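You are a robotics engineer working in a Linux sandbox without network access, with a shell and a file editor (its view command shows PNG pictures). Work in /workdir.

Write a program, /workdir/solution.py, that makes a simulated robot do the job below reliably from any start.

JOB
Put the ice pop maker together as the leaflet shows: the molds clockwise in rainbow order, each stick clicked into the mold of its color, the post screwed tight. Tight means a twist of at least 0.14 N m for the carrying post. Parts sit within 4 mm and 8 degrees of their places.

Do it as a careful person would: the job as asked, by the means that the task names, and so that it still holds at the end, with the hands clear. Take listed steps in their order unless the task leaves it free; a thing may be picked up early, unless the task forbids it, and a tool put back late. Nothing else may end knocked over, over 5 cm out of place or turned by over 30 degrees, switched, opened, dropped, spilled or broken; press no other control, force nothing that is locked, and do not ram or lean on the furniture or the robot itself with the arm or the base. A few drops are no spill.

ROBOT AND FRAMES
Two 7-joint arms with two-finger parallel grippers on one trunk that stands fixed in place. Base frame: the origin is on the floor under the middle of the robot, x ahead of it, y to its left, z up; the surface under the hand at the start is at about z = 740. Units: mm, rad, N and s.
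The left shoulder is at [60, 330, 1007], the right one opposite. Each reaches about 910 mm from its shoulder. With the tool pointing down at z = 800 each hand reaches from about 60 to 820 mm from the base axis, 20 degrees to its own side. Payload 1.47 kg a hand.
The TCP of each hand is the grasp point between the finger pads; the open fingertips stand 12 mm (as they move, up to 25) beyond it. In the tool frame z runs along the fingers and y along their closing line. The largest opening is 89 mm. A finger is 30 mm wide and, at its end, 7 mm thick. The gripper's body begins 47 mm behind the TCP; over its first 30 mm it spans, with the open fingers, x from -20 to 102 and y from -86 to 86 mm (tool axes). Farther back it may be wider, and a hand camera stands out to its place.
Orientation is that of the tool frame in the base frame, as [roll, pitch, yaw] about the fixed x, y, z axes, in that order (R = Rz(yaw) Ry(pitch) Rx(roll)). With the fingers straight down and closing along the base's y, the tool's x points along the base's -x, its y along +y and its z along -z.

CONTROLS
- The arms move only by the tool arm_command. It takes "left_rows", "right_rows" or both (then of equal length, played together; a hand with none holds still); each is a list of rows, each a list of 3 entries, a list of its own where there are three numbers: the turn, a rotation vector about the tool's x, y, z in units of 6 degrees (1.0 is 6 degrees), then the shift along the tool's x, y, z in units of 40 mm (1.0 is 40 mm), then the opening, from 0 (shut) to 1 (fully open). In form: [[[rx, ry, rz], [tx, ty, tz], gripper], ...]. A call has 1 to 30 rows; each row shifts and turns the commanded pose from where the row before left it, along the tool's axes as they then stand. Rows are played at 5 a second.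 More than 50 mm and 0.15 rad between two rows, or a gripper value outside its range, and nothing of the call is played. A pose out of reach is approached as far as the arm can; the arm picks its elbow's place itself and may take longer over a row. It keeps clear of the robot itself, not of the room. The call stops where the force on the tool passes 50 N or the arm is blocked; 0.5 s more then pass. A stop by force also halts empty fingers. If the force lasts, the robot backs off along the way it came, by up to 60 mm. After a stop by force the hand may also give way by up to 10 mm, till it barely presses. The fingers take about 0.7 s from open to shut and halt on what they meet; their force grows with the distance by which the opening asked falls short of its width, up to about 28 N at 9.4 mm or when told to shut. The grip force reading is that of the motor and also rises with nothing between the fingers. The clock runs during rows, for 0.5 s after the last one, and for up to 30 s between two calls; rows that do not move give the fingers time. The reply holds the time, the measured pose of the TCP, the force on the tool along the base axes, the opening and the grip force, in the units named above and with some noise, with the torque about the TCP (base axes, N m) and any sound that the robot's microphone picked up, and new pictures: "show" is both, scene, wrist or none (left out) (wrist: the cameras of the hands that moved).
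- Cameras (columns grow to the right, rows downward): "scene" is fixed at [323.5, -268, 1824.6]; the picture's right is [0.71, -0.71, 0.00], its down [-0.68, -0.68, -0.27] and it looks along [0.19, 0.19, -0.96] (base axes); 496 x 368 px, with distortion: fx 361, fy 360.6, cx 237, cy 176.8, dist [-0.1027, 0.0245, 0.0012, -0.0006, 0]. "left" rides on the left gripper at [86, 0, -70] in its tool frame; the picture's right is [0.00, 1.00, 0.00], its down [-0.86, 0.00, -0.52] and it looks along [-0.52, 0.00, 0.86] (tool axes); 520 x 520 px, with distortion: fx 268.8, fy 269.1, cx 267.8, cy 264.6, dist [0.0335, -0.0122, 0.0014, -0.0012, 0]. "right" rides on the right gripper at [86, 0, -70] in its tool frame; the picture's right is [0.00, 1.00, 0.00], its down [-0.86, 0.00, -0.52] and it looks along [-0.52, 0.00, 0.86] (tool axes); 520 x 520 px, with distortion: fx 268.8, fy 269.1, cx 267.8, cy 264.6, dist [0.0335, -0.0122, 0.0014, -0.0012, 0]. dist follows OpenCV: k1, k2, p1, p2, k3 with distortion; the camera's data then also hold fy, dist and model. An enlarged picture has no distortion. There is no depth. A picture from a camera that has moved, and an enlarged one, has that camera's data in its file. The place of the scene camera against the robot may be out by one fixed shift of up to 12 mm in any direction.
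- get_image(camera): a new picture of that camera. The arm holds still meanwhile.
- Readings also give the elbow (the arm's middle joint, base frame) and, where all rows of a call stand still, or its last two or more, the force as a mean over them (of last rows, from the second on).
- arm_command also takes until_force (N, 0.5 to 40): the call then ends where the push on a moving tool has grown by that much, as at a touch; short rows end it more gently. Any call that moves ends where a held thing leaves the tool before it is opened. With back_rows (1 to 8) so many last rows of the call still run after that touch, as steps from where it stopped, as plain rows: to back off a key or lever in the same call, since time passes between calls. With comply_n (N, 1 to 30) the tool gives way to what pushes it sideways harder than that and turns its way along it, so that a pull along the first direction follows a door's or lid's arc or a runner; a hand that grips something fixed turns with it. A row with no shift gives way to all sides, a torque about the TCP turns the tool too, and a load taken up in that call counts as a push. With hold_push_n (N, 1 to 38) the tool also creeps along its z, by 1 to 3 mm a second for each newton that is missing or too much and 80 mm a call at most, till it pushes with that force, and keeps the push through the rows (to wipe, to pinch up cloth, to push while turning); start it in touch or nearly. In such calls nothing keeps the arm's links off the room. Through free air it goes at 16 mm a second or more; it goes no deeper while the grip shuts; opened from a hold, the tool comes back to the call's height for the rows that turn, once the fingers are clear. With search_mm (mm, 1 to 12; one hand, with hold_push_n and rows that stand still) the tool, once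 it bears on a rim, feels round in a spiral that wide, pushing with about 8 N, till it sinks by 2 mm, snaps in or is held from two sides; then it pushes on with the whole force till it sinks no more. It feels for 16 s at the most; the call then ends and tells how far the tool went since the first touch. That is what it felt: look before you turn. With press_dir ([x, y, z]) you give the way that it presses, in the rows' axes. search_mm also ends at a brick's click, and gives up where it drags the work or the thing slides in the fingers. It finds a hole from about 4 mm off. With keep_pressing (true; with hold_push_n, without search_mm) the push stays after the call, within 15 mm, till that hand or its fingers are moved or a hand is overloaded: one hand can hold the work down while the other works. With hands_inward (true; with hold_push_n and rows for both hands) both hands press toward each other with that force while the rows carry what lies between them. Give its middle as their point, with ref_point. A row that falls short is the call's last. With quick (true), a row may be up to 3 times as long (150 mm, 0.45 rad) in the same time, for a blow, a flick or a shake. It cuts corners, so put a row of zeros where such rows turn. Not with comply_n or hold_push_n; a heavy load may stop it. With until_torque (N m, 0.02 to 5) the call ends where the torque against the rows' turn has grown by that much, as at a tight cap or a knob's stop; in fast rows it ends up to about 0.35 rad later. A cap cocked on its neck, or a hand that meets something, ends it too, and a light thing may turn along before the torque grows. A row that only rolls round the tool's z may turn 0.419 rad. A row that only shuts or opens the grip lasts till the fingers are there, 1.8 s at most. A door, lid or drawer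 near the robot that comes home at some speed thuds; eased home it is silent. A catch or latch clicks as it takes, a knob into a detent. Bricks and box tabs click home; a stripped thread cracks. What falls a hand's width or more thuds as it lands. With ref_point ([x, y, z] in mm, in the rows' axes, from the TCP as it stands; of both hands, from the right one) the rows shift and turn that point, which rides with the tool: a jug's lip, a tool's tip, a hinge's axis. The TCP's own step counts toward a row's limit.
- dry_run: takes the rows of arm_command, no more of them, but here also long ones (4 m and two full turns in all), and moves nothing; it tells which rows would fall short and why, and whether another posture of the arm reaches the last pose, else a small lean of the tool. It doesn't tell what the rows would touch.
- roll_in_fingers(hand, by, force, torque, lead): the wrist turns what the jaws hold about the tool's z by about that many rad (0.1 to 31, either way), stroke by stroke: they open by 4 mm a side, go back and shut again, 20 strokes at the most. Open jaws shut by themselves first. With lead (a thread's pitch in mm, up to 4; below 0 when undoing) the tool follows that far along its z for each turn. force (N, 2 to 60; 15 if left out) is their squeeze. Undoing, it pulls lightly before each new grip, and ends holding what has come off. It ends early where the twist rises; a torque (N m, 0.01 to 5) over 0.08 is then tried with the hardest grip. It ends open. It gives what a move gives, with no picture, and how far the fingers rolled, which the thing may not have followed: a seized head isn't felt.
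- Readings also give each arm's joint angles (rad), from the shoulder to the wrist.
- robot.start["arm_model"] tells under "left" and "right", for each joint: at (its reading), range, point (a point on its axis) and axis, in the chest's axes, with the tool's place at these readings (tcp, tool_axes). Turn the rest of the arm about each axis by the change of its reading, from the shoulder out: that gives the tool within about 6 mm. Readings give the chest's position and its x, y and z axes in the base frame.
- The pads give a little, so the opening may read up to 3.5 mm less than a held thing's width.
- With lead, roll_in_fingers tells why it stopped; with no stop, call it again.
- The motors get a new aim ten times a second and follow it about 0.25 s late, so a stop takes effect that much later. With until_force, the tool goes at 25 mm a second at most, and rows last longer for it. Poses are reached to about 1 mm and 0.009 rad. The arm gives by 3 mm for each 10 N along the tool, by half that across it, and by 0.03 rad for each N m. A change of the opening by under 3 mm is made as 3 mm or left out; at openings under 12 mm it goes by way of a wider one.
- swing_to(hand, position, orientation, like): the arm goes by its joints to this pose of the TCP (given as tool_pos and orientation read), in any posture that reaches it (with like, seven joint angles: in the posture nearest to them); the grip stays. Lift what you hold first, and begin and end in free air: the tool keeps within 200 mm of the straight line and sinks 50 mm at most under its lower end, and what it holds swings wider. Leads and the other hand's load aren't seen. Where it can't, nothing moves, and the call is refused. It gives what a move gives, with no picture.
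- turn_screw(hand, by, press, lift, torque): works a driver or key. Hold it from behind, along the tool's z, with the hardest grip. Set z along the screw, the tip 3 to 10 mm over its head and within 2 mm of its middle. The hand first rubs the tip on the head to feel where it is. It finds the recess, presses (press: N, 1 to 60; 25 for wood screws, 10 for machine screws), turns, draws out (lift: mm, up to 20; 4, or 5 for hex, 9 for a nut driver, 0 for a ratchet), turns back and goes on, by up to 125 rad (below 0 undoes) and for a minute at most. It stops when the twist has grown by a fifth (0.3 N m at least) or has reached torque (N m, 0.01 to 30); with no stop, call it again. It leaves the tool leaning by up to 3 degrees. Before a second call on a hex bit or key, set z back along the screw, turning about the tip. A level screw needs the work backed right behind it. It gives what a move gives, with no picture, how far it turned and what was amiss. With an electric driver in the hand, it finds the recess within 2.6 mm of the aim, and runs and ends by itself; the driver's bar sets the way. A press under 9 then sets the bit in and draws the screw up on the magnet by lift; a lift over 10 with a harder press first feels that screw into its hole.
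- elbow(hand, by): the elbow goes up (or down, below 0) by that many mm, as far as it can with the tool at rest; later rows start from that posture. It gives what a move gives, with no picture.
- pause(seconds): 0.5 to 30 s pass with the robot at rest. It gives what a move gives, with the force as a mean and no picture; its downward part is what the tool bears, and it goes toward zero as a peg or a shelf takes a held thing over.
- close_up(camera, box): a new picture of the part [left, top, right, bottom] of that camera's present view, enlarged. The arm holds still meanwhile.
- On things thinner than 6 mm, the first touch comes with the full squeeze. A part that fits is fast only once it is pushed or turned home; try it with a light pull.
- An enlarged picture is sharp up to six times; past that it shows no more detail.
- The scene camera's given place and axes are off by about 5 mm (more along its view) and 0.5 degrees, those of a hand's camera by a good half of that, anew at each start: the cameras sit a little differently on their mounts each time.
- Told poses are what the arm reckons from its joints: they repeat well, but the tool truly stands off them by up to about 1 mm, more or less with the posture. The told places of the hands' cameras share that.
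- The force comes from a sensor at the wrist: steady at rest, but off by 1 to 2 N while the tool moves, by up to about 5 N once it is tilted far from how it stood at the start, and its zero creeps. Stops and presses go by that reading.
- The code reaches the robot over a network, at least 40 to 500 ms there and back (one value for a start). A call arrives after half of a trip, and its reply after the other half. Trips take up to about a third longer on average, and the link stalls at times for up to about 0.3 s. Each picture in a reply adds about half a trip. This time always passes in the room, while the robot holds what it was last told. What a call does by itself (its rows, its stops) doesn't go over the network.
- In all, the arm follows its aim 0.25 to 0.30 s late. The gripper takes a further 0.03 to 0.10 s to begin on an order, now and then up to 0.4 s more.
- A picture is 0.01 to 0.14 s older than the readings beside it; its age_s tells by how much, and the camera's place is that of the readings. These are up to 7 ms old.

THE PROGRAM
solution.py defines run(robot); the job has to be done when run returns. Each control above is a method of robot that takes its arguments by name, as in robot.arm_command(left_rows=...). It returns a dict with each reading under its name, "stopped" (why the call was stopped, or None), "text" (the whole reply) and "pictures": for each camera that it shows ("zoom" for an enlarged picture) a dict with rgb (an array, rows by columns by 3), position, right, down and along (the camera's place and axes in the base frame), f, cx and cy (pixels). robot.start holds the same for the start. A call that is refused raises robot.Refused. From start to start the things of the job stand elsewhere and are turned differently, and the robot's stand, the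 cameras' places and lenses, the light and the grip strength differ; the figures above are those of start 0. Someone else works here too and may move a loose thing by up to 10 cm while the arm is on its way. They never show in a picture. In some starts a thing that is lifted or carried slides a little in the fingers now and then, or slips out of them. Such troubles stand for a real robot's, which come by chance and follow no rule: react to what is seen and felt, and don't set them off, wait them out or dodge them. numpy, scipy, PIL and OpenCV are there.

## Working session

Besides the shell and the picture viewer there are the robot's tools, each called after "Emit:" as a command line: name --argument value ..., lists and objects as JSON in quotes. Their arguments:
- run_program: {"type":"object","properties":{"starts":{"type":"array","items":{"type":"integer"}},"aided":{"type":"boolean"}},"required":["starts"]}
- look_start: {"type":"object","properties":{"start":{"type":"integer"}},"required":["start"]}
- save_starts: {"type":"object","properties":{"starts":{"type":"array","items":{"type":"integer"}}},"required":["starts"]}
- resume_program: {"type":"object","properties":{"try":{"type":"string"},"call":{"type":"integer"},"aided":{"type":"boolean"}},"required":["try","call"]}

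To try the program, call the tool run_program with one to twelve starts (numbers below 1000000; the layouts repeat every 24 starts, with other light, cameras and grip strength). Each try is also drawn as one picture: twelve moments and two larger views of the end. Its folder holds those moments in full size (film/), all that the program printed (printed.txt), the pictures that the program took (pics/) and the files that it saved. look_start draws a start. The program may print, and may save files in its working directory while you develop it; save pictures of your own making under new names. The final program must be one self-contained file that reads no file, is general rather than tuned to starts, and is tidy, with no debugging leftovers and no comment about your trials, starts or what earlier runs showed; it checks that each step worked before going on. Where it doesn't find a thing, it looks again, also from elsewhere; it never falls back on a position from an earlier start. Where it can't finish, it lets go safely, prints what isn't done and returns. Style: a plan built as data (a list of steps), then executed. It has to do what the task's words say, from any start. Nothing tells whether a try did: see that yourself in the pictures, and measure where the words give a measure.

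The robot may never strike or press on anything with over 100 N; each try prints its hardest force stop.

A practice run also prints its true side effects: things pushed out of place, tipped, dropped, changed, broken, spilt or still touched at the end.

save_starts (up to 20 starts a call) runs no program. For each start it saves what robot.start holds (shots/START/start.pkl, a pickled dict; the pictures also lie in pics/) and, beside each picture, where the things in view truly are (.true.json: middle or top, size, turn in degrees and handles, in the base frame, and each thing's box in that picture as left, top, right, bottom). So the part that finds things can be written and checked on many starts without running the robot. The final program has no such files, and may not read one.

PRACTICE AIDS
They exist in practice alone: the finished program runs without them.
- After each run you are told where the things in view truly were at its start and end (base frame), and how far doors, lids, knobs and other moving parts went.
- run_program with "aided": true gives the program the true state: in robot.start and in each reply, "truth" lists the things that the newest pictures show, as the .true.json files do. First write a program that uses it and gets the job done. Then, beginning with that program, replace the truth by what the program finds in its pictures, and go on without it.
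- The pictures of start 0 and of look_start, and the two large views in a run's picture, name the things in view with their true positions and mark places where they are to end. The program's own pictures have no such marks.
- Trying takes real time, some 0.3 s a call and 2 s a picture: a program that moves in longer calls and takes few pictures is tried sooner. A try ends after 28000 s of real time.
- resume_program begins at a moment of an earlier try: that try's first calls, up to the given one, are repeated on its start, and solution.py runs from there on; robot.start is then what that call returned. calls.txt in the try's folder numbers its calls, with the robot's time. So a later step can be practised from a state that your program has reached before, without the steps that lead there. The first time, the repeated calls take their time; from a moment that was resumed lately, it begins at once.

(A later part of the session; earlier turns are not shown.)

```bash
cd /workdir && cat dev/src/40_motion.py
```

```text
# ---------------------------------------------------------------- moving and looking

# Waypoints beside a pose: how far up, how far back toward the shoulder, and how far the tool leans away from it.
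DETOURS = ((60, 0, 0), (135, 0, 0), (210, 0, 0), (135, 40, 0), (60, 70, 0), (170, 100, 0), (135, 0, 0.5), (200, 0, 0.7))


class Thing:
    """A thing of the job. Its pose is None while it is not known; its seat is its place in the stand's frame."""

    def __init__(self, name, shape, cue):
        self.name, self.shape, self.cue = name, shape, cue
        self.pose = self.seat = None
        self.seated = self.done = False

    @property
    def boxes(self):
        return self.shape.boxes.at(self.pose)

    @property
    def points(self):
        return placed(self.pose, self.shape.points[::5])


class Hand:
    """An arm's state. While it holds a thing, `grip` is the tool's pose in that thing's frame."""

    def __init__(self, start, name):
        self.name, self.side = name, 1 if name == 'left' else -1
        self.chain, self.eye = Chain(start, name), Eye()
        self.held = self.grip = self.width = self.other = None
        self.opening = FULL_GAP
        self.read(start)

    @property
    def rest(self):
        """Where the hand waits; with a load it stays lower and farther in from the table's edge."""
        x, z = (470, 1010) if self.held else (430, 1060)
        return shift(x, self.side * 325, z) @ turn('z', np.pi) @ DOWN

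    def read(self, reply):
        def reading(key):
            return np.array(reply[f'{self.name}_{key}'], float)
        self.pose = pose(Rot.from_euler('xyz', reading('orientation')).as_matrix(), reading('tool_pos'))
        self.joints, self.gap = reading('joint angles'), float(reading('finger_gap'))
        self.force, self.torque = reading('force'), reading('wrist_torque')
        if self.held:
            self.held.pose = self.pose @ inv(self.grip)

    def tool_boxes(self):
        """The gripper and its load, in the tool's frame."""
        return gripper_boxes(self.gap) + (self.held.shape.boxes.at(inv(self.grip)) if self.held else Boxes())

    def arm_boxes(self):
        links = self.chain.links(self.joints)
        return Boxes(links.poses[0], links.halves) + gripper_boxes(self.gap).at(self.pose)

    def boxes_at(self, T, gripper=gripper_boxes(FULL_GAP)):
        """The room that the arm takes with its tool at a pose, with a margin."""
        links = self.chain.links(self.chain.inverse(T)[0])
        return (Boxes(links.poses[0], links.halves) + gripper.at(T)).grown(30)


class Bench:
    """The robot at its table: what is known to stand there, and how to move and look among it."""

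    def __init__(self, robot):
        self.robot = robot
        self.hands = self.left, self.right = [Hand(robot.start, name) for name in HANDS]
        self.left.other, self.right.other = self.right, self.left
        self.stand, self.post = Thing('stand', STAND, 'white'), Thing('post', POST, 'dark')
        self.molds = [Thing(f'{color} mold', MOLD, color) for color in RAINBOW]
        self.sticks = [Thing(f'{color} stick', STICK, color) for color in RAINBOW]
        self.parts = [self.post] + self.molds + self.sticks
        self.post.seat = shift(z=BOSS_TOP + 74)
        for mold, stick, pocket in zip(self.molds, self.sticks, POCKETS):
            mold.seat = pocket @ shift(z=POCKET_FLOOR + 40)
            stick.seat = mold.seat @ STICK_IN_MOLD
        self.table = Boxes.spanning((270, 1300, -900, 900, TABLE_Z - 100, TABLE_Z))
        # Till the room is seen, the arms keep high over the table and close in on the right.
        self.walls = Boxes.spanning((270, 1300, -900, 900, TABLE_Z, TABLE_Z + 140), (740, 1300, -900, 900, TABLE_Z, 1010),
                                    (-500, 1300, -1500, -495, 0, 2000))
        self.plates = self.troughs = self.pegs = self.leaflet = self.cloth = Boxes()
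        self.snaps = 0

    def call(self, control, **arguments):
        reply = getattr(self.robot, control)(**arguments)
        for hand in self.hands:
            if f'{hand.name}_tool_pos' in reply:
                hand.read(reply)
        self.snaps += 'snap' in reply['text'].partition('heard:')[2].partition('\n')[0]
        return reply

    def clutter(self, *but):
        """All that stands up from the table, but for the given things."""
        things = [t.boxes for t in [self.stand] + self.parts if t.pose is not None and t not in but]
        return sum(things, self.troughs + self.pegs + self.leaflet)

    def riders(self):
        return [part for part in self.parts if part.seated]

    def obstacles(self, *but):
        return self.clutter(*but) + self.table + self.plates + self.cloth

    def screens(self, thing):
        return self.clutter(thing).grown(-0.5)

    def gaps(self, hand, q):
        """For postures of an arm, its gaps to the walls and to all else; the other arm counts as nearer than it is."""
        tool, links = hand.tool_boxes().at(hand.chain.forward(q)[0]), hand.chain.links(q)
        things, arm = self.obstacles(hand.held), hand.other.arm_boxes()
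        others = [tool.gap(things), links.gap(things), tool.gap(arm, 45) - 15, links.gap(arm, 60) - 30]
        return np.array([(tool + links).gap(self.walls), np.min(others, axis=0)])

    def room(self, hand, q):
        return self.gaps(hand, q).min()

    def ways(self, hand, T, goal):
        """Lists of postures that lead to the goal, the short ones first."""
        def postures(poses):
            q, ok = hand.chain.inverse(np.array(poses))
            return [[posture] for posture in q[ok]] + [[]]
        def raised(P):
            inward = unit((hand.chain.shoulder - P[:3, 3]) * (1, 1, 0))
            return [pose(Rot.from_rotvec(lean * np.cross(UP, inward)).as_matrix() @ P[:3, :3], P[:3, 3] + UP * up + inward * back)
                    for up, back, lean in DETOURS]
        firsts = postures(raised(hand.pose) + [hand.pose @ shift(z=-80), hand.rest])
        lasts = postures(raised(T) + [T @ shift(z=-80), shift(z=80) @ hand.rest])
        turned = [[np.r_[q[0][:6], goal[6]]] for q in firsts[:-1]] + [[np.r_[q[0][:6], hand.joints[6]]] for q in lasts[:-1]]
        ways = [[hand.joints] + a + b + [goal] for a in firsts for b in lasts]
        ways += [[hand.joints] + a + b + [goal] for a, b in zip(firsts[:-1], turned)]
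        ways += [[hand.joints] + a + b + [goal] for a, b in zip(turned[len(firsts) - 1:], lasts)]
        return sorted(ways, key=lambda way: np.abs(np.diff(way, axis=0)).max(1).sum() + 0.4 * len(way))

    def is_clear(self, hand, way):
        """Whether a way keeps its distance; near its ends it may be as tight as these are."""
        q = np.vstack([np.linspace(a, b, int(np.abs(b - a) @ (9, 9, 6, 7, 4, 4, 2) * 2) + 2) for a, b in zip(way, way[1:])])
        gaps, tool = self.gaps(hand, q), hand.chain.forward(q)[0][:, :3, 3]
        needed = np.min([gaps[:, [k]] - 2 + 0.1 * np.linalg.norm(tool - tool[k], axis=1) for k in (0, -1)], axis=0)
        return (gaps > np.minimum(needed, 18)).all()

    def swing(self, hand, goal):
        """Goes by the joints to a posture, in stages where the tool would stray or sink, or one swing is refused."""
        tool = hand.chain.forward(np.linspace(hand.joints, goal, 9))[0]
        path, middle = tool[:, :3, 3], (hand.joints + goal) / 2
        stray = np.linalg.norm(path - np.linspace(path[0], path[-1], 9), axis=1).max()
        if stray < 160 and path[:, 2].min() > min(path[0, 2], path[-1, 2]) - 35:
            try:
                reply = self.call('swing_to', hand=hand.name, position=path[-1].tolist(), like=goal.tolist(),
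                                  orientation=Rot.from_matrix(tool[-1, :3, :3]).as_euler('xyz').tolist())
            except self.robot.Refused:
                if np.abs(goal - hand.joints).max() < 0.8:
                    raise
            else:
                if reply['stopped']:
                    raise Trouble(f"the {hand.name} arm was stopped: {reply['stopped']}")
                return
        self.swing(hand, middle)
        self.swing(hand, goal)

    def travel(self, hand, T):
        """Takes the hand through free air to a pose. Tells whether there was a way."""
        goals, ok = hand.chain.inverse(T)
        ways = self.ways(hand, T, goals[0]) if ok[0] and hand.chain.links(goals).gap(self.walls)[0] > 15 else ()
        for way in itertools.islice((way[1:] for way in ways if self.is_clear(hand, [hand.joints] + way[1:])), 4):
            try:
                for q in way:
                    self.swing(hand, q)
                return True
            except self.robot.Refused:
                continue
        return False

    def go(self, hand, T):
        if not self.travel(hand, T):
            raise Trouble(f'there is no clear way for the {hand.name} hand')

    def withdraw(self, hand):
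        """Takes the hand to its rest, and tells whether there was a way."""
        return apart(hand.pose, hand.rest)[0] < 20 or self.travel(hand, hand.rest)

    def park(self, hand):
        """Takes the hand to its rest; the other one makes way if need be."""
        if not self.withdraw(hand):
            if hand.other.held is not self.stand:
                self.withdraw(hand.other)
            self.go(hand, hand.rest)

    def glide(self, hand, T, stride=30.0, still=0, **options):
        """Moves the tool in a straight line, by at most `stride` mm a row, with some still rows after it."""
        step = inv(hand.pose) @ T
        distance, angle = apart(hand.pose, T)
        count = int(np.clip(np.ceil(max(distance / stride, angle / 0.1)), 1, 30 - still))
        spin = Rot.from_matrix(step[:3, :3]).as_rotvec() / count
        rows = [[(spin / np.radians(6)).tolist(), (Rot.from_rotvec(-k * spin).apply(step[:3, 3]) / count / 40).tolist()]
                for k in range(count)]
        return self.play(hand, rows + [[[0, 0, 0], [0, 0, 0]]] * still, **options)

    def back_off(self, hand, distance, **options):
        """Draws the hand back along its fingers, as far as the walls leave room for the arm."""
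        poses = hand.pose @ np.array([shift(z=-back) for back in np.linspace(0, distance, 6)])
        gaps = hand.chain.links(hand.chain.solve(poses, hand.joints[2])[0]).gap(self.walls)
        self.glide(hand, poses[gaps > min(gaps[0] - 2, 20)][-1], 15, **options)

    def play(self, hand, rows, **options):
        rows = [row + [hand.opening / FULL_GAP] for row in rows]
        return self.call('arm_command', **{f'{hand.name}_rows': rows}, **options)

    def set_fingers(self, hand, opening):
        hand.opening = float(np.clip(opening, 0, FULL_GAP))
        return self.play(hand, [[[0, 0, 0], [0, 0, 0]]] * 2)

    def look(self, hand, focus=None):
        """A picture of the hand's camera; with points to focus on, an enlarged one of these."""
        if focus is None:
            picture = self.call('get_image', camera=hand.name)['pictures'][hand.name]
        else:
            lens = self.robot.start['pictures'][hand.name]
            seen = placed(inv(hand.pose @ CAMERA), focus)
            pixels = (lens['cx'], lens['cy']) + lens['f'] * seen[:, :2] / np.maximum(seen[:, 2:], 30)
            full = len(lens['rgb'])
            size = int(np.clip(np.ptp(pixels, axis=0).max() + 40, full / 4, full))
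            corner = np.clip((pixels.min(0) + pixels.max(0) - size) / 2, 0, full - size).astype(int).tolist()
            picture = self.call('close_up', camera=hand.name, box=corner + [c + size for c in corner])['pictures']['zoom']
        return View(picture, hand.eye, own_screens(hand.gap).at(hand.pose) + hand.other.arm_boxes().grown(1.5))

    def find_view(self, hand, points, distance, earlier, screens, aims=None, rolled=0.15, spread=0.75):
        """Takes the camera to where it adds most to the earlier views of the points. Tells whether it got anywhere.

        New lines of sight count up to the angle `spread`, and so do new rolls of the camera, by the share `rolled`."""
        if not hand.held and hand.gap < FULL_GAP - 15 and self.room(hand, hand.joints) > 25:
            self.set_fingers(hand, FULL_GAP)
        rays = [-UP] + [(turn('z', a) @ turn('y', tilt))[:3, :3] @ -UP
                        for tilt in np.arange(0.35, spread, 0.35) for a in np.arange(8) * np.pi / 4]
        spots = [frame(ray, (1, 0, 0), aim - distance * ray) for aim in aims or [points.mean(0)] for ray in rays]
        rolls = np.array([turn('z', a) @ turn('x', -0.12) for a in np.arange(8) * np.pi / 4])
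        cameras = (np.array(spots)[:, None] @ rolls).reshape(-1, 4, 4)
        tools = cameras @ inv(CAMERA)
        q, ok = hand.chain.inverse(tools)
        if not ok.any():
            return False
        in_view = np.repeat([~screens.hide(spot[:3, 3], points) for spot in spots], len(rolls), axis=0)[ok]
        cameras, tools, q = cameras[ok], tools[ok], q[ok]
        seen = (points - cameras[:, None, :3, 3]) @ cameras[:, :3, :3]
        in_view &= (np.abs(seen[..., :2]).max(2) < 0.85 * seen[..., 2]) & (np.linalg.norm(seen, axis=2) < 1.45 * distance)
        in_view &= ~own_screens(hand.gap).at(inv(CAMERA)).hide(np.zeros(3), seen.reshape(-1, 3)).reshape(in_view.shape)
        sights = unit(points - cameras[:, None, :3, 3])
        worth = np.full(in_view.shape, 2.0)
        for view in earlier:
            angles = np.linalg.norm(sights - unit(points - view.pose[:3, 3]), axis=2)
            roll = np.linalg.norm(cameras[:, :3, 0] - view.pose[:3, 0], axis=1)[:, None]
            new = (1 - rolled) * np.minimum(angles / spread, 1) + rolled * roll / 2
            worth = np.where(view.shows(points, screens), np.minimum(worth, new), worth)
        gain = (worth * in_view).mean(1)
        for k in np.argsort(0.06 * np.abs(q - hand.joints).max(1) - gain / gain.max(initial=1e-6))[:80]:
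            if min(self.room(hand, q[k]), hand.tool_boxes().at(tools[k]).gap(screens)[0] - 6) > 22 and self.travel(hand, tools[k]):
                return True
        return False

    def go_to_view(self, hand, points, distance, *more):
        if not any(self.find_view(hand, points, distance + extra, *more) for extra in (0, 70, -40)):
            raise Trouble(f'the {hand.name} camera cannot get a view')
```

```bash
cd /workdir && cat dev/src/50_finding.py
```

```text
# ---------------------------------------------------------------- finding the things

POOR, FAIR, GOOD = 0.27, 0.36, 0.6  # grades of a fit's support
ARM_LEEWAY = (1, 1, 1, 0.001, 0.001, 0.002)
SLIPS = ([shift(x, 0, z) @ turn('y', a) for x, z in ((0, 0), (9, 0), (-9, 0), (0, 9))
          for a in (0, 0.15, -0.15, 0.35, -0.35, 0.6, -0.6)] + [turn(axis, a) for axis in 'xz' for a in (0.35, -0.35)])


class Finder(Bench):
    """Finds the things and keeps track of them."""

    def __init__(self, robot):
        super().__init__(robot)
        self.overviews = []

    def scan(self, hand, count):
        """Pictures of the hand's half of the table, from other places than before."""
        self.park(hand.other)
        points = np.array([(x, hand.side * y, TABLE_Z + 20) for x in range(390, 920, 65) for y in range(-30, 570, 65)])
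        aims = [np.array([x, hand.side * y, TABLE_Z]) for x in (500, 720) for y in (130, 380)]
        for _ in range(count):
            self.go_to_view(hand, points, 400, self.overviews, self.troughs + self.leaflet, aims)
            self.overviews = self.overviews[-7:] + [self.look(hand)]
        return self.overviews[-count:]

    def adjust_camera(self, hand):
        """Learns from views of the stand how the camera sits and what white is to it."""
        stand, views = self.stand, []
        self.park(hand.other)
        ring = placed(stand.pose, circle(95, 20, 12))
        for distance in (330, 260, 330, 260, 290):
            if self.find_view(hand, ring, distance, views, Boxes(), rolled=0.7):
                views.append(self.look(hand, ring))
        if len(views) < 3:
            raise Trouble(f'the {hand.name} camera cannot get round the stand')
        middle = placed(stand.pose, circle(30, POCKET_FLOOR))
        hand.eye.white = np.mean([np.median(sample(v.tint, v.project(middle)[0][None])[0], 0) for v in views], 0)
        for view in views + self.overviews:
            view.cues.clear()
        screens = self.screens(stand)
        score, T = find_stand(views, screens)
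        T = refine(views, STAND, 'white', T, screens, (6, 4, 3, 2, 1.5), ON_TABLE, eye=hand.eye)
        if support(views, STAND, 'white', T, screens) < 0.5:
            hand.eye.mount = np.eye(4)
            raise Trouble('the stand is not seen clearly')
        self.note_stand(max((T @ turn('z', k * 2 * np.pi / 5) for k in range(5)), key=lambda S: S[0, 1]))

    def find_furniture(self, views):
        """Notes the walls, the boards, the leaflet and the cloth. Gives the boards' poses and the poorest support."""
        far, right = find_table(views)
        (rack_score, rack), (board_score, board) = find_boards(views, Boxes())
        leaflet_score, leaflet = find_leaflet(views, self.stand.boxes.grown(6), far, right)
        self.plates = BOARD.boxes.at(rack) + BOARD.boxes.at(board)
        self.troughs, self.pegs, self.leaflet = TROUGHS.at(rack), PEGS.at(board), LEAFLET.boxes.at(leaflet)
        self.cloth = find_cloth(views, self.leaflet)
        return rack, board, min(rack_score, board_score, leaflet_score), far, right

    def survey(self):
        """Finds the stand, the furniture and the loose parts."""
        views = joined(self.scan(hand, 4) for hand in self.hands)
        _, self.stand.pose = find_stand(views, Boxes())
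        for hand in self.hands[::-1]:
            self.adjust_camera(hand)
        rack, board, score, far, right = self.find_furniture(views)
        if score < POOR:
            views += joined(self.scan(hand, 3) for hand in self.hands)
            rack, board, score, far, right = self.find_furniture(views)
        self.walls = Boxes.spanning((far, far + 100, -900, 900, 0, 2000), (-500, 1300, right - 100, right, 0, 2000))
        for part in self.molds + self.sticks + [self.post]:
            self.seek(part, views, (rack if part in self.sticks else board)[:3, 3], 300)

    def note_stand(self, T):
        self.stand.pose = T
        for hand in self.hands:
            if hand.held is self.stand:
                hand.grip = inv(T) @ hand.pose
        for part in self.riders():
            part.pose = T @ part.seat

    def seek(self, part, views, near, within):
        """Seeks a loose part in the views and notes its pose if it is found."""
        screens = self.screens(part)
        if part is self.post:
            score, T = find_post(views, screens, near, within)
        else:
            mates = [t.boxes for t in self.parts if t.cue == part.cue and t is not part and t.pose is not None]
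            score, T = search(views, part.shape, part.cue, screens, sum(mates, self.leaflet + self.cloth.grown(-8)), near, within)
        if score > FAIR:
            part.pose = T
        return score > FAIR

    def shown(self, thing, view):
        """How well a view bears out the pose that is noted for a thing."""
        return support([view], thing.shape, thing.cue, thing.pose, self.screens(thing), 2.0)

    def notice_changes(self, view):
        """Follows the loose parts that should be in plain sight, but have been moved."""
        for part in self.parts:
            if part.pose is not None and not part.seated and part not in (self.left.held, self.right.held):
                if view.shows(part.points, self.screens(part)).mean() > 0.7 and self.shown(part, view) < POOR:
                    self.seek(part, [view], part.pose[:3, 3], 140)

    def rediscover(self, part):
        """Seeks a part all over the table, first on the side where it belongs."""
        hand = self.right if part in self.sticks else self.left
        for hand in (hand, hand.other):
            if self.seek(part, self.scan(hand, 3), self.stand.pose[:3, 3], 1000):
                return
        raise Trouble(f'the {part.name} is not to be seen')

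    def nearer_hand(self, thing):
        return self.left if thing.pose[1, 3] > 0 else self.right

    def locate(self, part):
        """Looks at a loose part from near by till two views agree well on its pose, or three fairly."""
        taken, views, rivals = [], [], []
        for _ in range(7):
            if part.pose is None:
                self.rediscover(part)
            hand, screens = self.nearer_hand(part), self.screens(part)
            self.park(hand.other)
            self.go_to_view(hand, part.points, 235, taken, screens)
            taken.append(self.look(hand, placed(shift(*part.pose[:3, 3]), circle(0.7 * part.shape.span, 0, 8))))
            views.append(taken[-1])
            starts = lookalikes(part.pose)[:1 if len(views) == 1 else 2 if part is self.post else 3]
            score, T = settle(views, part.shape, part.cue, starts + rivals, screens, (8, 5, 3, 2, 1.5))
            rivals = [T] if score > FAIR else []
            if rivals:
                part.pose = T
            views = [view for view in views if rivals and self.shown(part, view) > FAIR]
            if len(views) >= (2 if score > GOOD else 3):
                return views
            if score < GOOD and not self.seek(part, [self.look(hand)], part.pose[:3, 3], 160) and not rivals:
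                part.pose = None
        raise Trouble(f'the {part.name} is not seen clearly')

    def follow_stand(self, views):
        """Fits the stand anew near where it was. Tells whether it is still about there.

        Each arm is a little off in its own way, so a view by the second camera is brought into line with the first."""
        screens, last, eye = self.screens(self.stand), views[-1], None
        if last.eye is not views[0].eye:
            eye = last.eye = Eye(last.eye.mount, ARM_LEEWAY, last.eye.white)
        T = refine(views, STAND, 'white', self.stand.pose, screens, (7, 4, 3, 2, 1.5), (10, 10, 0.001, 1e-5, 1e-5, 0.2), eye=eye)
        there = support(views, STAND, 'white', T, screens) > 0.4
        if there:
            self.note_stand(T)
        return there

    def locate_stand(self, hand):
        """Looks at the stand with an empty hand; if it was moved, finds it and tells its pockets by their molds."""
        views = []
        self.park(hand.other)
        for _ in range(5):
            ring = placed(self.stand.pose, circle(95, 30, 12))
            self.go_to_view(hand, ring, 300, views, self.clutter(self.stand, *self.parts))
            views.append(self.look(hand, ring))
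            if self.follow_stand(views):
                return views
            views = [self.look(hand)]
            score, T = find_stand(views, self.troughs + self.leaflet)
            molds = [mold for mold in self.molds if mold.seated]
            def likeness(S):
                return sum(support(views, MOLD, m.cue, S @ m.seat, Boxes(), 4.0) for m in molds) - 0.01 * apart(S, self.stand.pose)[1]
            if score > 0.25:
                self.note_stand(max((T @ turn('z', k * 2 * np.pi / 5) for k in range(5)), key=likeness))
        raise Trouble('the stand is not seen clearly')

    def measure_grip(self, hand, views):
        """Fits the held part's pose in the fingers, where it may have slid or swung. Tells whether it was seen."""
        part, pads = hand.held, hand.pose @ shift(z=tip_reach(hand.width) - 12)
        screens = self.screens(part)

        def fit(slip, leeway):
            start = pads @ slip @ inv(pads) @ part.pose
            T = refine(views, part.shape, part.cue, start, screens, (6, 4, 3, 2, 1.5, 1), leeway, pads)
            return support(views, part.shape, part.cue, T, screens), T
        score, T = fit(np.eye(4), (5, 0.8, 5, 0.03, 0.12, 0.06))
        if score < GOOD:
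            fits = [fit(slip, (8, 2, 8, 0.15, 0.15, 0.15)) for slip in SLIPS]
            score, T = max([(score, T)] + [(other - 0.06, U) for other, U in fits], key=lambda found: found[0])
        if score > FAIR:
            part.pose, hand.grip = T, inv(T) @ hand.pose
        return score > FAIR

    def place_for(self, part, views):
        """Where a part is to sit. A stick's place goes with its mold, which has some play in its pocket."""
        if part not in self.sticks:
            return self.stand.pose @ part.seat
        mold = self.molds[self.sticks.index(part)]
        screens = self.screens(mold)
        T = refine(views, MOLD, mold.cue, mold.pose, screens, (4, 3, 2, 1.5, 1), (2.5, 2.5, 0.2, 0.005, 0.005, 0.1))
        return T @ STICK_IN_MOLD

    def check_seat(self, part, views):
        """Fits a part that was set in, and tells whether it is home. The post is seated as soon as it stands on its stud."""
        place = self.stand.pose @ part.seat
        leeway = (1, 1, 4, 0.03, 0.03, 0.001) if part is self.post else (2, 2, 3, 0.04, 0.04, 0.1)
        T = refine(views, part.shape, part.cue, place, self.screens(part), (6, 4, 2, 1.5), leeway)
        distance, angle = apart(T, place)
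        upright = support(views, part.shape, part.cue, T, self.screens(part)) > POOR and angle < 0.16
        part.seated = bool(upright and distance < (10 if part is self.post else 5))
        part.pose = place if part.seated else T
        return part.seated and (T - place)[2, 3] < 4
```

```bash
cd /workdir && cat dev/src/60_grips.py
```

```text
# ---------------------------------------------------------------- ways to hold a thing

class Grip:
    """The tool's pose in a thing's frame, the width between the pads, how poor the hold is, and how far
    from the thing each open finger passes."""

    def __init__(self, tool, width, cost=0.0, play=7.0):
        self.tool, self.width, self.cost, self.play = tool, width, cost, play

    @property
    def opening(self):
        return max(self.width + 2 * self.play, 13)

    def but(self, cost, play=None):
        return Grip(self.tool, self.width, self.cost + cost, play or self.play)


def clearance(grips, poses, boxes, opened=True, enough=12.0):
    """The gripper's least gap to some boxes, for each grip and its list of tool poses (n, m, 4, 4)."""
    sizes = np.array([grip.opening if opened else grip.width for grip in grips])
    gaps = np.zeros(len(grips))
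    for size in np.unique(sizes):
        placings = gripper_boxes(size).at(poses[sizes == size].reshape(-1, 4, 4))
        gaps[sizes == size] = placings.gap(boxes, enough).reshape(-1, poses.shape[1]).min(1)
    return gaps


def tools_of(grips):
    return np.reshape([grip.tool for grip in grips], (-1, 1, 4, 4))


BACK = 70.0
WAY_IN = np.array([shift(z=-back) for back in (0, 22, 46, BACK)])
WAY_UP = np.array([shift(z=up) for up in (25, 50, 75)])
ALL_ROUND = np.arange(-18, 18) * np.pi / 18


def grips_at(spot, width, cost, leans=np.r_[ALL_ROUND, ALL_ROUND + np.pi / 36], depths=(4, 7, 12)):
    """Grips that close along a spot's x axis. With no lean they come from its z; the tips reach `depth` beyond it."""
    return [Grip(spot @ turn('z', side) @ turn('y', np.pi + lean) @ shift(z=depth - tip_reach(width)), width,
                 cost + 0.04 * max(12 - depth, 0) ** 2)
            for side in (np.pi / 2, -np.pi / 2) for lean in leans for depth in depths]


def spot(z, spin=0.0):
    return shift(z=z) @ turn('z', spin)


def free_of(shape, grips):
    """The grips in which only the pads touch the shape."""
    snug = [grip.but(0, 2.0) for grip in grips]
    gaps = np.minimum(clearance(snug, tools_of(grips), shape.boxes, enough=2), clearance(grips, tools_of(grips) @ WAY_IN, shape.boxes, enough=2))
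    return [grip for grip, gap in zip(grips, gaps) if gap > 0.8]


ACROSS = np.pi / 2
GRIPS = {
    MOLD: joined(grips_at(spot(z), 43.6 + z / 14, 0) + grips_at(spot(z, ACROSS), 25.6 + z / 13, 0.3) for z in (32, 12, -8, -27)),
    STICK: joined(grips_at(spot(z, spin), width, cost + 8 * abs(spin)) for spin in (0, 0.25, -0.25)
                  for z, width, cost in ((-23, 14, 0), (-33, 14, 0.4), (36, 20.5, 0.4)))
    + grips_at(spot(9), 51, 1) + grips_at(spot(2), 51, 1, (ACROSS, -ACROSS)) + grips_at(spot(9, ACROSS), 33, 2)
    + grips_at(spot(-26, ACROSS), 3, 1.5) + grips_at(spot(34, ACROSS), 9.4, 1)
    + joined(grips_at(shift(x, y, 6.5) @ turn('y', ACROSS), 12, 5, depths=(4.5, 7))
             for x, y in [(x, y) for x in (0, 8, -8, 15, -15) for y in (14, -14)] + [(20, 0), (-20, 0)]),
    POST: joined(grips_at(spot(z, spin), width, cost, ALL_ROUND[(np.abs(np.sin(ALL_ROUND)) > 0.7)])
                 for spin in ALL_ROUND[:18] for z, width, cost in ((-25, 14, 1), (0, 14, 0), (22, 14, 0), (62, 31.6, 2))),
    STAND: joined(grips_at(pocket @ shift(0, 3, 27), 50.5, 0, np.linspace(-1.04, 1.04, 21), (10,)) for pocket in POCKETS)}
TOP_GRIPS = {
    MOLD: grips_at(spot(32), 46, 0, (0, 0.1, 0.2, 0.3, -0.1, -0.2, -0.3), (8, 13)),
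    STICK: grips_at(spot(36), 20.5, 0, (0,), (20,)) + grips_at(spot(36), 20.5, 1, (0, 0.15, -0.15), (14,)),
    POST: joined(grips_at(spot(62, spin), 31.6, 0, (0,), (12,)) for spin in ALL_ROUND[:18:2])}
GRIPS = {shape: free_of(shape, grips + TOP_GRIPS.get(shape, [])) for shape, grips in GRIPS.items()}
TWINS = {MOLD: (0, np.pi), STICK: (0, np.pi), POST: ALL_ROUND[::3]}
MOST_LEAN = {MOLD: 0.45, STICK: 0.3, POST: 0.2}
HOVER = {MOLD: 70.0, STICK: 65.0, POST: 45.0}
STROKE = 2.1
STROKE_PATH = np.array([turn('z', roll) for roll in np.linspace(0, STROKE, 5)])
SCREWING_ROOM = around(18, 18, 0, 140) + disc(48, 135, 205) + disc(80, 200, 520)


class Planner(Finder):
    """Chooses how to pick a part up, whether to pass it from hand to hand, and how to set it in."""

    def __init__(self, robot):
        super().__init__(robot)
        self.shunned = []

    def setbacks(self, T):
        """How often a grip near this tool pose has gone wrong."""
        return sum(distance < 15 and angle < 0.4 for distance, angle in (apart(T, U) for U in self.shunned))

    def reachable(self, hand, poses, things):
        """Which lists of poses (n, m, 4, 4) the arm reaches in one posture, with its links clear of the things.

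        An elbow that is swung aside moves much with the tool, so it has to keep farther from the walls."""
        q, ok = hand.chain.inverse(poses)
        links = hand.chain.links(q)
        ok &= (links.gap(things, 15) > 8) & (links.gap(self.walls, 110) > 20 + 100 * np.abs(q[:, 2]))
        steady = np.abs(np.diff(q.reshape(len(poses), -1, 7), axis=1)).max((1, 2)) < 1.0
        return ok.reshape(len(poses), -1).all(1) & steady

    def picks(self, hand, thing, extra=Boxes()):
        """The grips by which the hand can take a thing where it is, the best first."""
        tilts = np.arccos(-(thing.pose @ tools_of(GRIPS[thing.shape]))[:, 0, 2, 2].clip(-1, 1))
        grips = [grip.but(3 * tilt ** 2 + cost, play) for grip, tilt in zip(GRIPS[thing.shape], tilts) if tilt < 1.05
                 for play, cost in ((7.0, 0), (3.5, 2))]
        clutter = self.clutter(thing) + self.walls + hand.other.boxes_at(hand.other.rest) + extra
        rise = shift()[None] if thing is self.stand else WAY_UP
        tests = (
            lambda g, T: (clearance(g, T, self.table + self.plates, False), 0.3, 4, 0.8),
            lambda g, T: (clearance(g, T @ WAY_IN, clutter), 1.0, 9, 0.8),
            lambda g, T: (clearance(g, rise @ T, clutter, False), 0.0, 4, 0.3),
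            lambda g, T: (clearance(g, T, self.cloth), -99, 6, 0.3),
            lambda g, T: (1.0 * self.reachable(hand, np.hstack([T, T @ WAY_IN[-1], rise[-1] @ T]), clutter + self.table), 0.5, 0, 0))
        for test in tests:
            if grips:
                gaps, least, wanted, price = test(grips, thing.pose @ tools_of(grips))
                grips = [grip.but(price * max(wanted - gap, 0)) for grip, gap in zip(grips, gaps) if gap > least]
        return sorted((grip.but(3 * self.setbacks(thing.pose @ grip.tool)) for grip in grips), key=lambda grip: grip.cost)

    def settings(self, hand, part, grips):
        """The grips in which the hand can set the part in, camera outward, each with the part's turn in its seat."""
        options = [(grip.but(0, 4.0), spin) for grip in grips for spin in TWINS[part.shape]
                   if -grip.tool[2, 2] > np.cos(MOST_LEAN[part.shape])
                   and (part is self.post or (turn('z', spin) @ grip.tool)[1, 0] > 0.8)]
        unsteadied = part is self.post and hand.other.held is not self.stand
        if not options or unsteadied and not self.steadying_grips(hand.other):
            return []
        grips = [grip for grip, _ in options]
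        tools = np.array([[self.stand.pose @ part.seat @ turn('z', spin) @ grip.tool] for grip, spin in options])
        work = tools @ (STROKE_PATH if part is self.post else shift()[None])
        clutter = self.clutter(part)
        gaps = clearance(grips, np.hstack([work, tools @ WAY_IN[1:], WAY_UP[:2] @ tools]), clutter)
        costs = 0.6 * np.maximum(9 - gaps, 0)
        if hand.other.held is self.stand:
            clutter += hand.other.arm_boxes()
            room = clearance(grips, work, hand.other.arm_boxes(), enough=60)
            gaps, costs = np.minimum(gaps, room), costs + (60 - room) / 10
        ok = self.reachable(hand, np.hstack([shift(z=HOVER[part.shape]) @ tools, work]), clutter) & (gaps > 1.0)
        if part is self.post:
            costs += 0.3 * np.abs(hand.chain.inverse(work)[0][:, 6]).reshape(len(work), -1).max(1)
        found = [(grip.but(cost + 12 * (1 - grip.tool[2, 2] ** 2), 6.0), spin)
                 for (grip, spin), cost, good in zip(options, costs, ok) if good]
        return sorted(found, key=lambda option: option[0].cost)

    def passes(self, giving, grips):
        """The grips that the other hand can take while one holds the part, the best first."""
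        if not grips:
            return []
        shut, opened = (gripper_boxes(gap).at(giving.tool) for gap in (giving.width, giving.width + 12))
        leaving = sum((gripper_boxes(giving.width + 12).at(giving.tool @ back) for back in WAY_IN[1:3]), opened)
        gaps = np.minimum(clearance(grips, tools_of(grips) @ WAY_IN, shut), clearance(grips, tools_of(grips), leaving, False))
        return sorted((grip.but(0.5 * max(10 - gap, 0)) for grip, gap in zip(grips, gaps) if gap > 3), key=lambda grip: grip.cost)

    def meeting(self, hand, part, giving, taking):
        """A pose of the part, low over the table, in which one hand can pass it to the other. None if there is none."""
        a, b = giving.tool[:3, 2], taking.tool[:3, 2]
        middle = frame(a + b + 0.01 * taking.tool[:3, 0], hand.side * (a - b) + 1e-6, (giving.tool + taking.tool)[:3, 3] / 2)
        options = [(abs(pitch - 0.3) + abs(roll) + abs(yaw) + (z - 880) / 60 + abs(y) / 300 + abs(x - 500) / 150,
                    shift(x, y, z) @ turn('z', yaw) @ turn('y', -pitch) @ turn('x', roll) @ frame(-UP, (0, -1, 0)) @ inv(middle))
                   for x in (440, 505, 570) for y in (-130, 0, 130) for z in (880, 940, 1000) for pitch in (0, 0.45, 0.9, 1.35)
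                   for roll, yaw in ((0, 0), (0.35, 0), (-0.35, 0), (0, 0.4), (0, -0.4))]
        poses = np.array([H for _, H in sorted(options, key=lambda option: option[0])])
        things = self.obstacles(part) + self.walls
        for batch in np.array_split(poses, 9):
            for arm, grip in ((hand, giving), (hand.other, taking)):
                tools = batch[:, None] @ grip.tool @ WAY_IN[[0, -1]]
                if len(batch):
                    batch = batch[(clearance([grip] * len(batch), tools, things, enough=30) > 25) & self.reachable(arm, tools, things)]
            for H in batch[part.shape.boxes.at(batch).gap(things) > 25] if len(batch) else ():
                links = [arm.chain.links(arm.chain.inverse(H @ grip.tool)[0]) for arm, grip in ((hand, giving), (hand.other, taking))]
                if links[0].gap(Boxes(links[1].poses[0], links[1].halves), 60)[0] > 50:
                    return H
        return None

    def route(self, hand, part, giving, passes, endings):
        """The way on from a hold with at most so many passes: its cost, and the next grip and meeting if any."""
        direct = self.settings(hand, part, [Grip(giving.tool, giving.width)])
        if direct:
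            return direct[0][0].cost, None
        if hand.other not in endings:
            endings[hand.other] = [grip for grip, _ in self.settings(hand.other, part, TOP_GRIPS[part.shape])]
        for taking in self.passes(giving, endings[hand.other])[:4] if passes else ():
            H = self.meeting(hand, part, giving, taking)
            if H is not None:
                return 6 + taking.cost, (taking, H)
        if passes > 1:
            sideways = [g for g in GRIPS[part.shape] if g.tool[2, 3] < 5 and abs(g.tool[2, 2]) < 0.4 or g.tool[2, 2] > 0.6]
            for taking in self.passes(giving, sideways)[:12]:
                cost, _ = self.route(hand.other, part, taking, 1, endings)
                H = self.meeting(hand, part, giving, taking) if cost < np.inf else None
                if H is not None:
                    return 8 + taking.cost + cost, (taking, H)
        return np.inf, None

    def choose_pick(self, part):
        """The hand and grip with which the part gets into its seat most easily."""
        options = sorted(((grip, hand) for hand in self.hands for grip in self.picks(hand, part)), key=lambda o: o[0].cost)
        best, endings = (np.inf, None, None), {}
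        for hand in self.hands:
            for grip, _ in self.settings(hand, part, [grip for grip, owner in options if owner is hand])[:1]:
                pick = next(g for g, owner in options if g.tool is grip.tool and owner is hand)
                best = min(best, (grip.cost + 2 * (hand is not self.nearer_hand(part)), hand, pick), key=lambda o: o[0])
        for passes, least, tries in ((1, 6, 60), (2, 14, 6)):
            for grip, hand in options[:tries]:
                if grip.cost + least + 1 < best[0]:
                    cost = grip.cost + self.route(hand, part, grip, passes, endings)[0]
                    best = min(best, (cost + 2 * (hand is not self.nearer_hand(part)), hand, grip), key=lambda o: o[0])
        if best[1] is None:
            raise Trouble(f'there is no way to take the {part.name}')
        return best[1:]

    def steadying_grips(self, hand, move=np.eye(4), margin=0.0):
        """The grips on the stand, after a move of it, that leave room to turn the post; first those from the hand's side."""
        here = self.stand.pose
        self.stand.pose = there = move @ here
        screwing = hand.other.boxes_at(shift(*there[:2, 3], TABLE_Z + 185) @ turn('z', np.pi) @ DOWN, Boxes())
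        grips = self.picks(hand, self.stand, (SCREWING_ROOM.at(there) + screwing + self.clutter(self.stand)).grown(margin))
        self.stand.pose = here
        return sorted(grips, key=lambda grip: grip.cost + 3 * max(hand.side * (there @ grip.tool)[1, 2], 0))

    def stand_moves(self):
        """The free moves of the stand over the table, and no move at all; first those that suit both hands best."""
        here = self.stand.pose
        shifts = np.array([np.eye(4)] + [shift(x - here[0, 3], y) for x in range(430, 680, 20) for y in range(-120, 121, 15)])
        things = self.clutter(self.stand, *self.riders())
        body = disc(87, 0, POCKET_TOP, 6).at(here)
        gaps = [body.at(np.eye(4) + share * (shifts - np.eye(4))).gap(things + self.plates + self.cloth, 10)
                for share in np.linspace(0, 1, 9)]
        shifts = shifts[np.min(gaps, axis=0) > min(gaps[0][0] - 0.5, 4)]
        work = np.array([pocket @ frame((0, -0.15, -1), (0, 1, 0), (0, 0, z)) for pocket in POCKETS for z in (95, 200)])
        missed = sum((~hand.chain.inverse(shifts[:, None] @ here @ work)[1]).reshape(len(shifts), -1).sum(1) for hand in self.hands)
        lengths = np.linalg.norm(shifts[:, :3, 3], axis=1)
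        near_edge = np.maximum(485 - (shifts @ here)[:, 0, 3], 0) / 20
        costs = 2 * missed + near_edge + 1.5 * (lengths > 0) + lengths / 150 + (60 - body.at(shifts).gap(things, 60)) / 30
        moves = [(cost + abs(yaw) + 1.2 * (yaw != 0 and length == 0), S @ here @ turn('z', yaw) @ inv(here))
                 for S, cost, length in zip(shifts, costs, lengths) for yaw in (0, 0.25, -0.25, 0.5, -0.5)]
        return [move for _, move in sorted(moves, key=lambda option: option[0])[:60]]

    def free_spots(self, hand):
        """Tool poses in which the held part is as low as can be on a bare piece of the table, the best first."""
        part, load = hand.held, hand.tool_boxes()
        turns = [turn('z', yaw) @ turn('y', tilt) @ DOWN @ turn('z', roll) for yaw in ALL_ROUND[::6]
                 for tilt in (0, 0.4, 0.8, 1.1) for roll in ALL_ROUND[::9]]
        turns.append(pose(hand.pose[:3, :3]))
        options = []
        for R in turns:
            low = resting(part.shape, R @ inv(hand.grip), TABLE_Z) @ hand.grip
            low[2, 3] += max(3 - gripper_boxes(hand.gap + 10).at(shift(500) @ low).gap(self.table)[0], 0)
            height = (low @ inv(hand.grip))[2, 3]
            options += [(height + abs(y - hand.side * 200) / 30 + abs(x - 480) / 20, shift(x, y) @ low)
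                        for x in (400, 450, 500, 550) for y in range(-400, 401, 80)]
        tools = np.array([T for _, T in sorted(options, key=lambda option: option[0])])[:, None]
        things = self.clutter(part) + self.plates + self.cloth + self.walls
        tools = tools[load.at(tools[:, 0]).gap(things, 50) > 45]
        return tools[self.reachable(hand, np.hstack([tools, shift(z=60) @ tools]), things), 0] if len(tools) else tools
```

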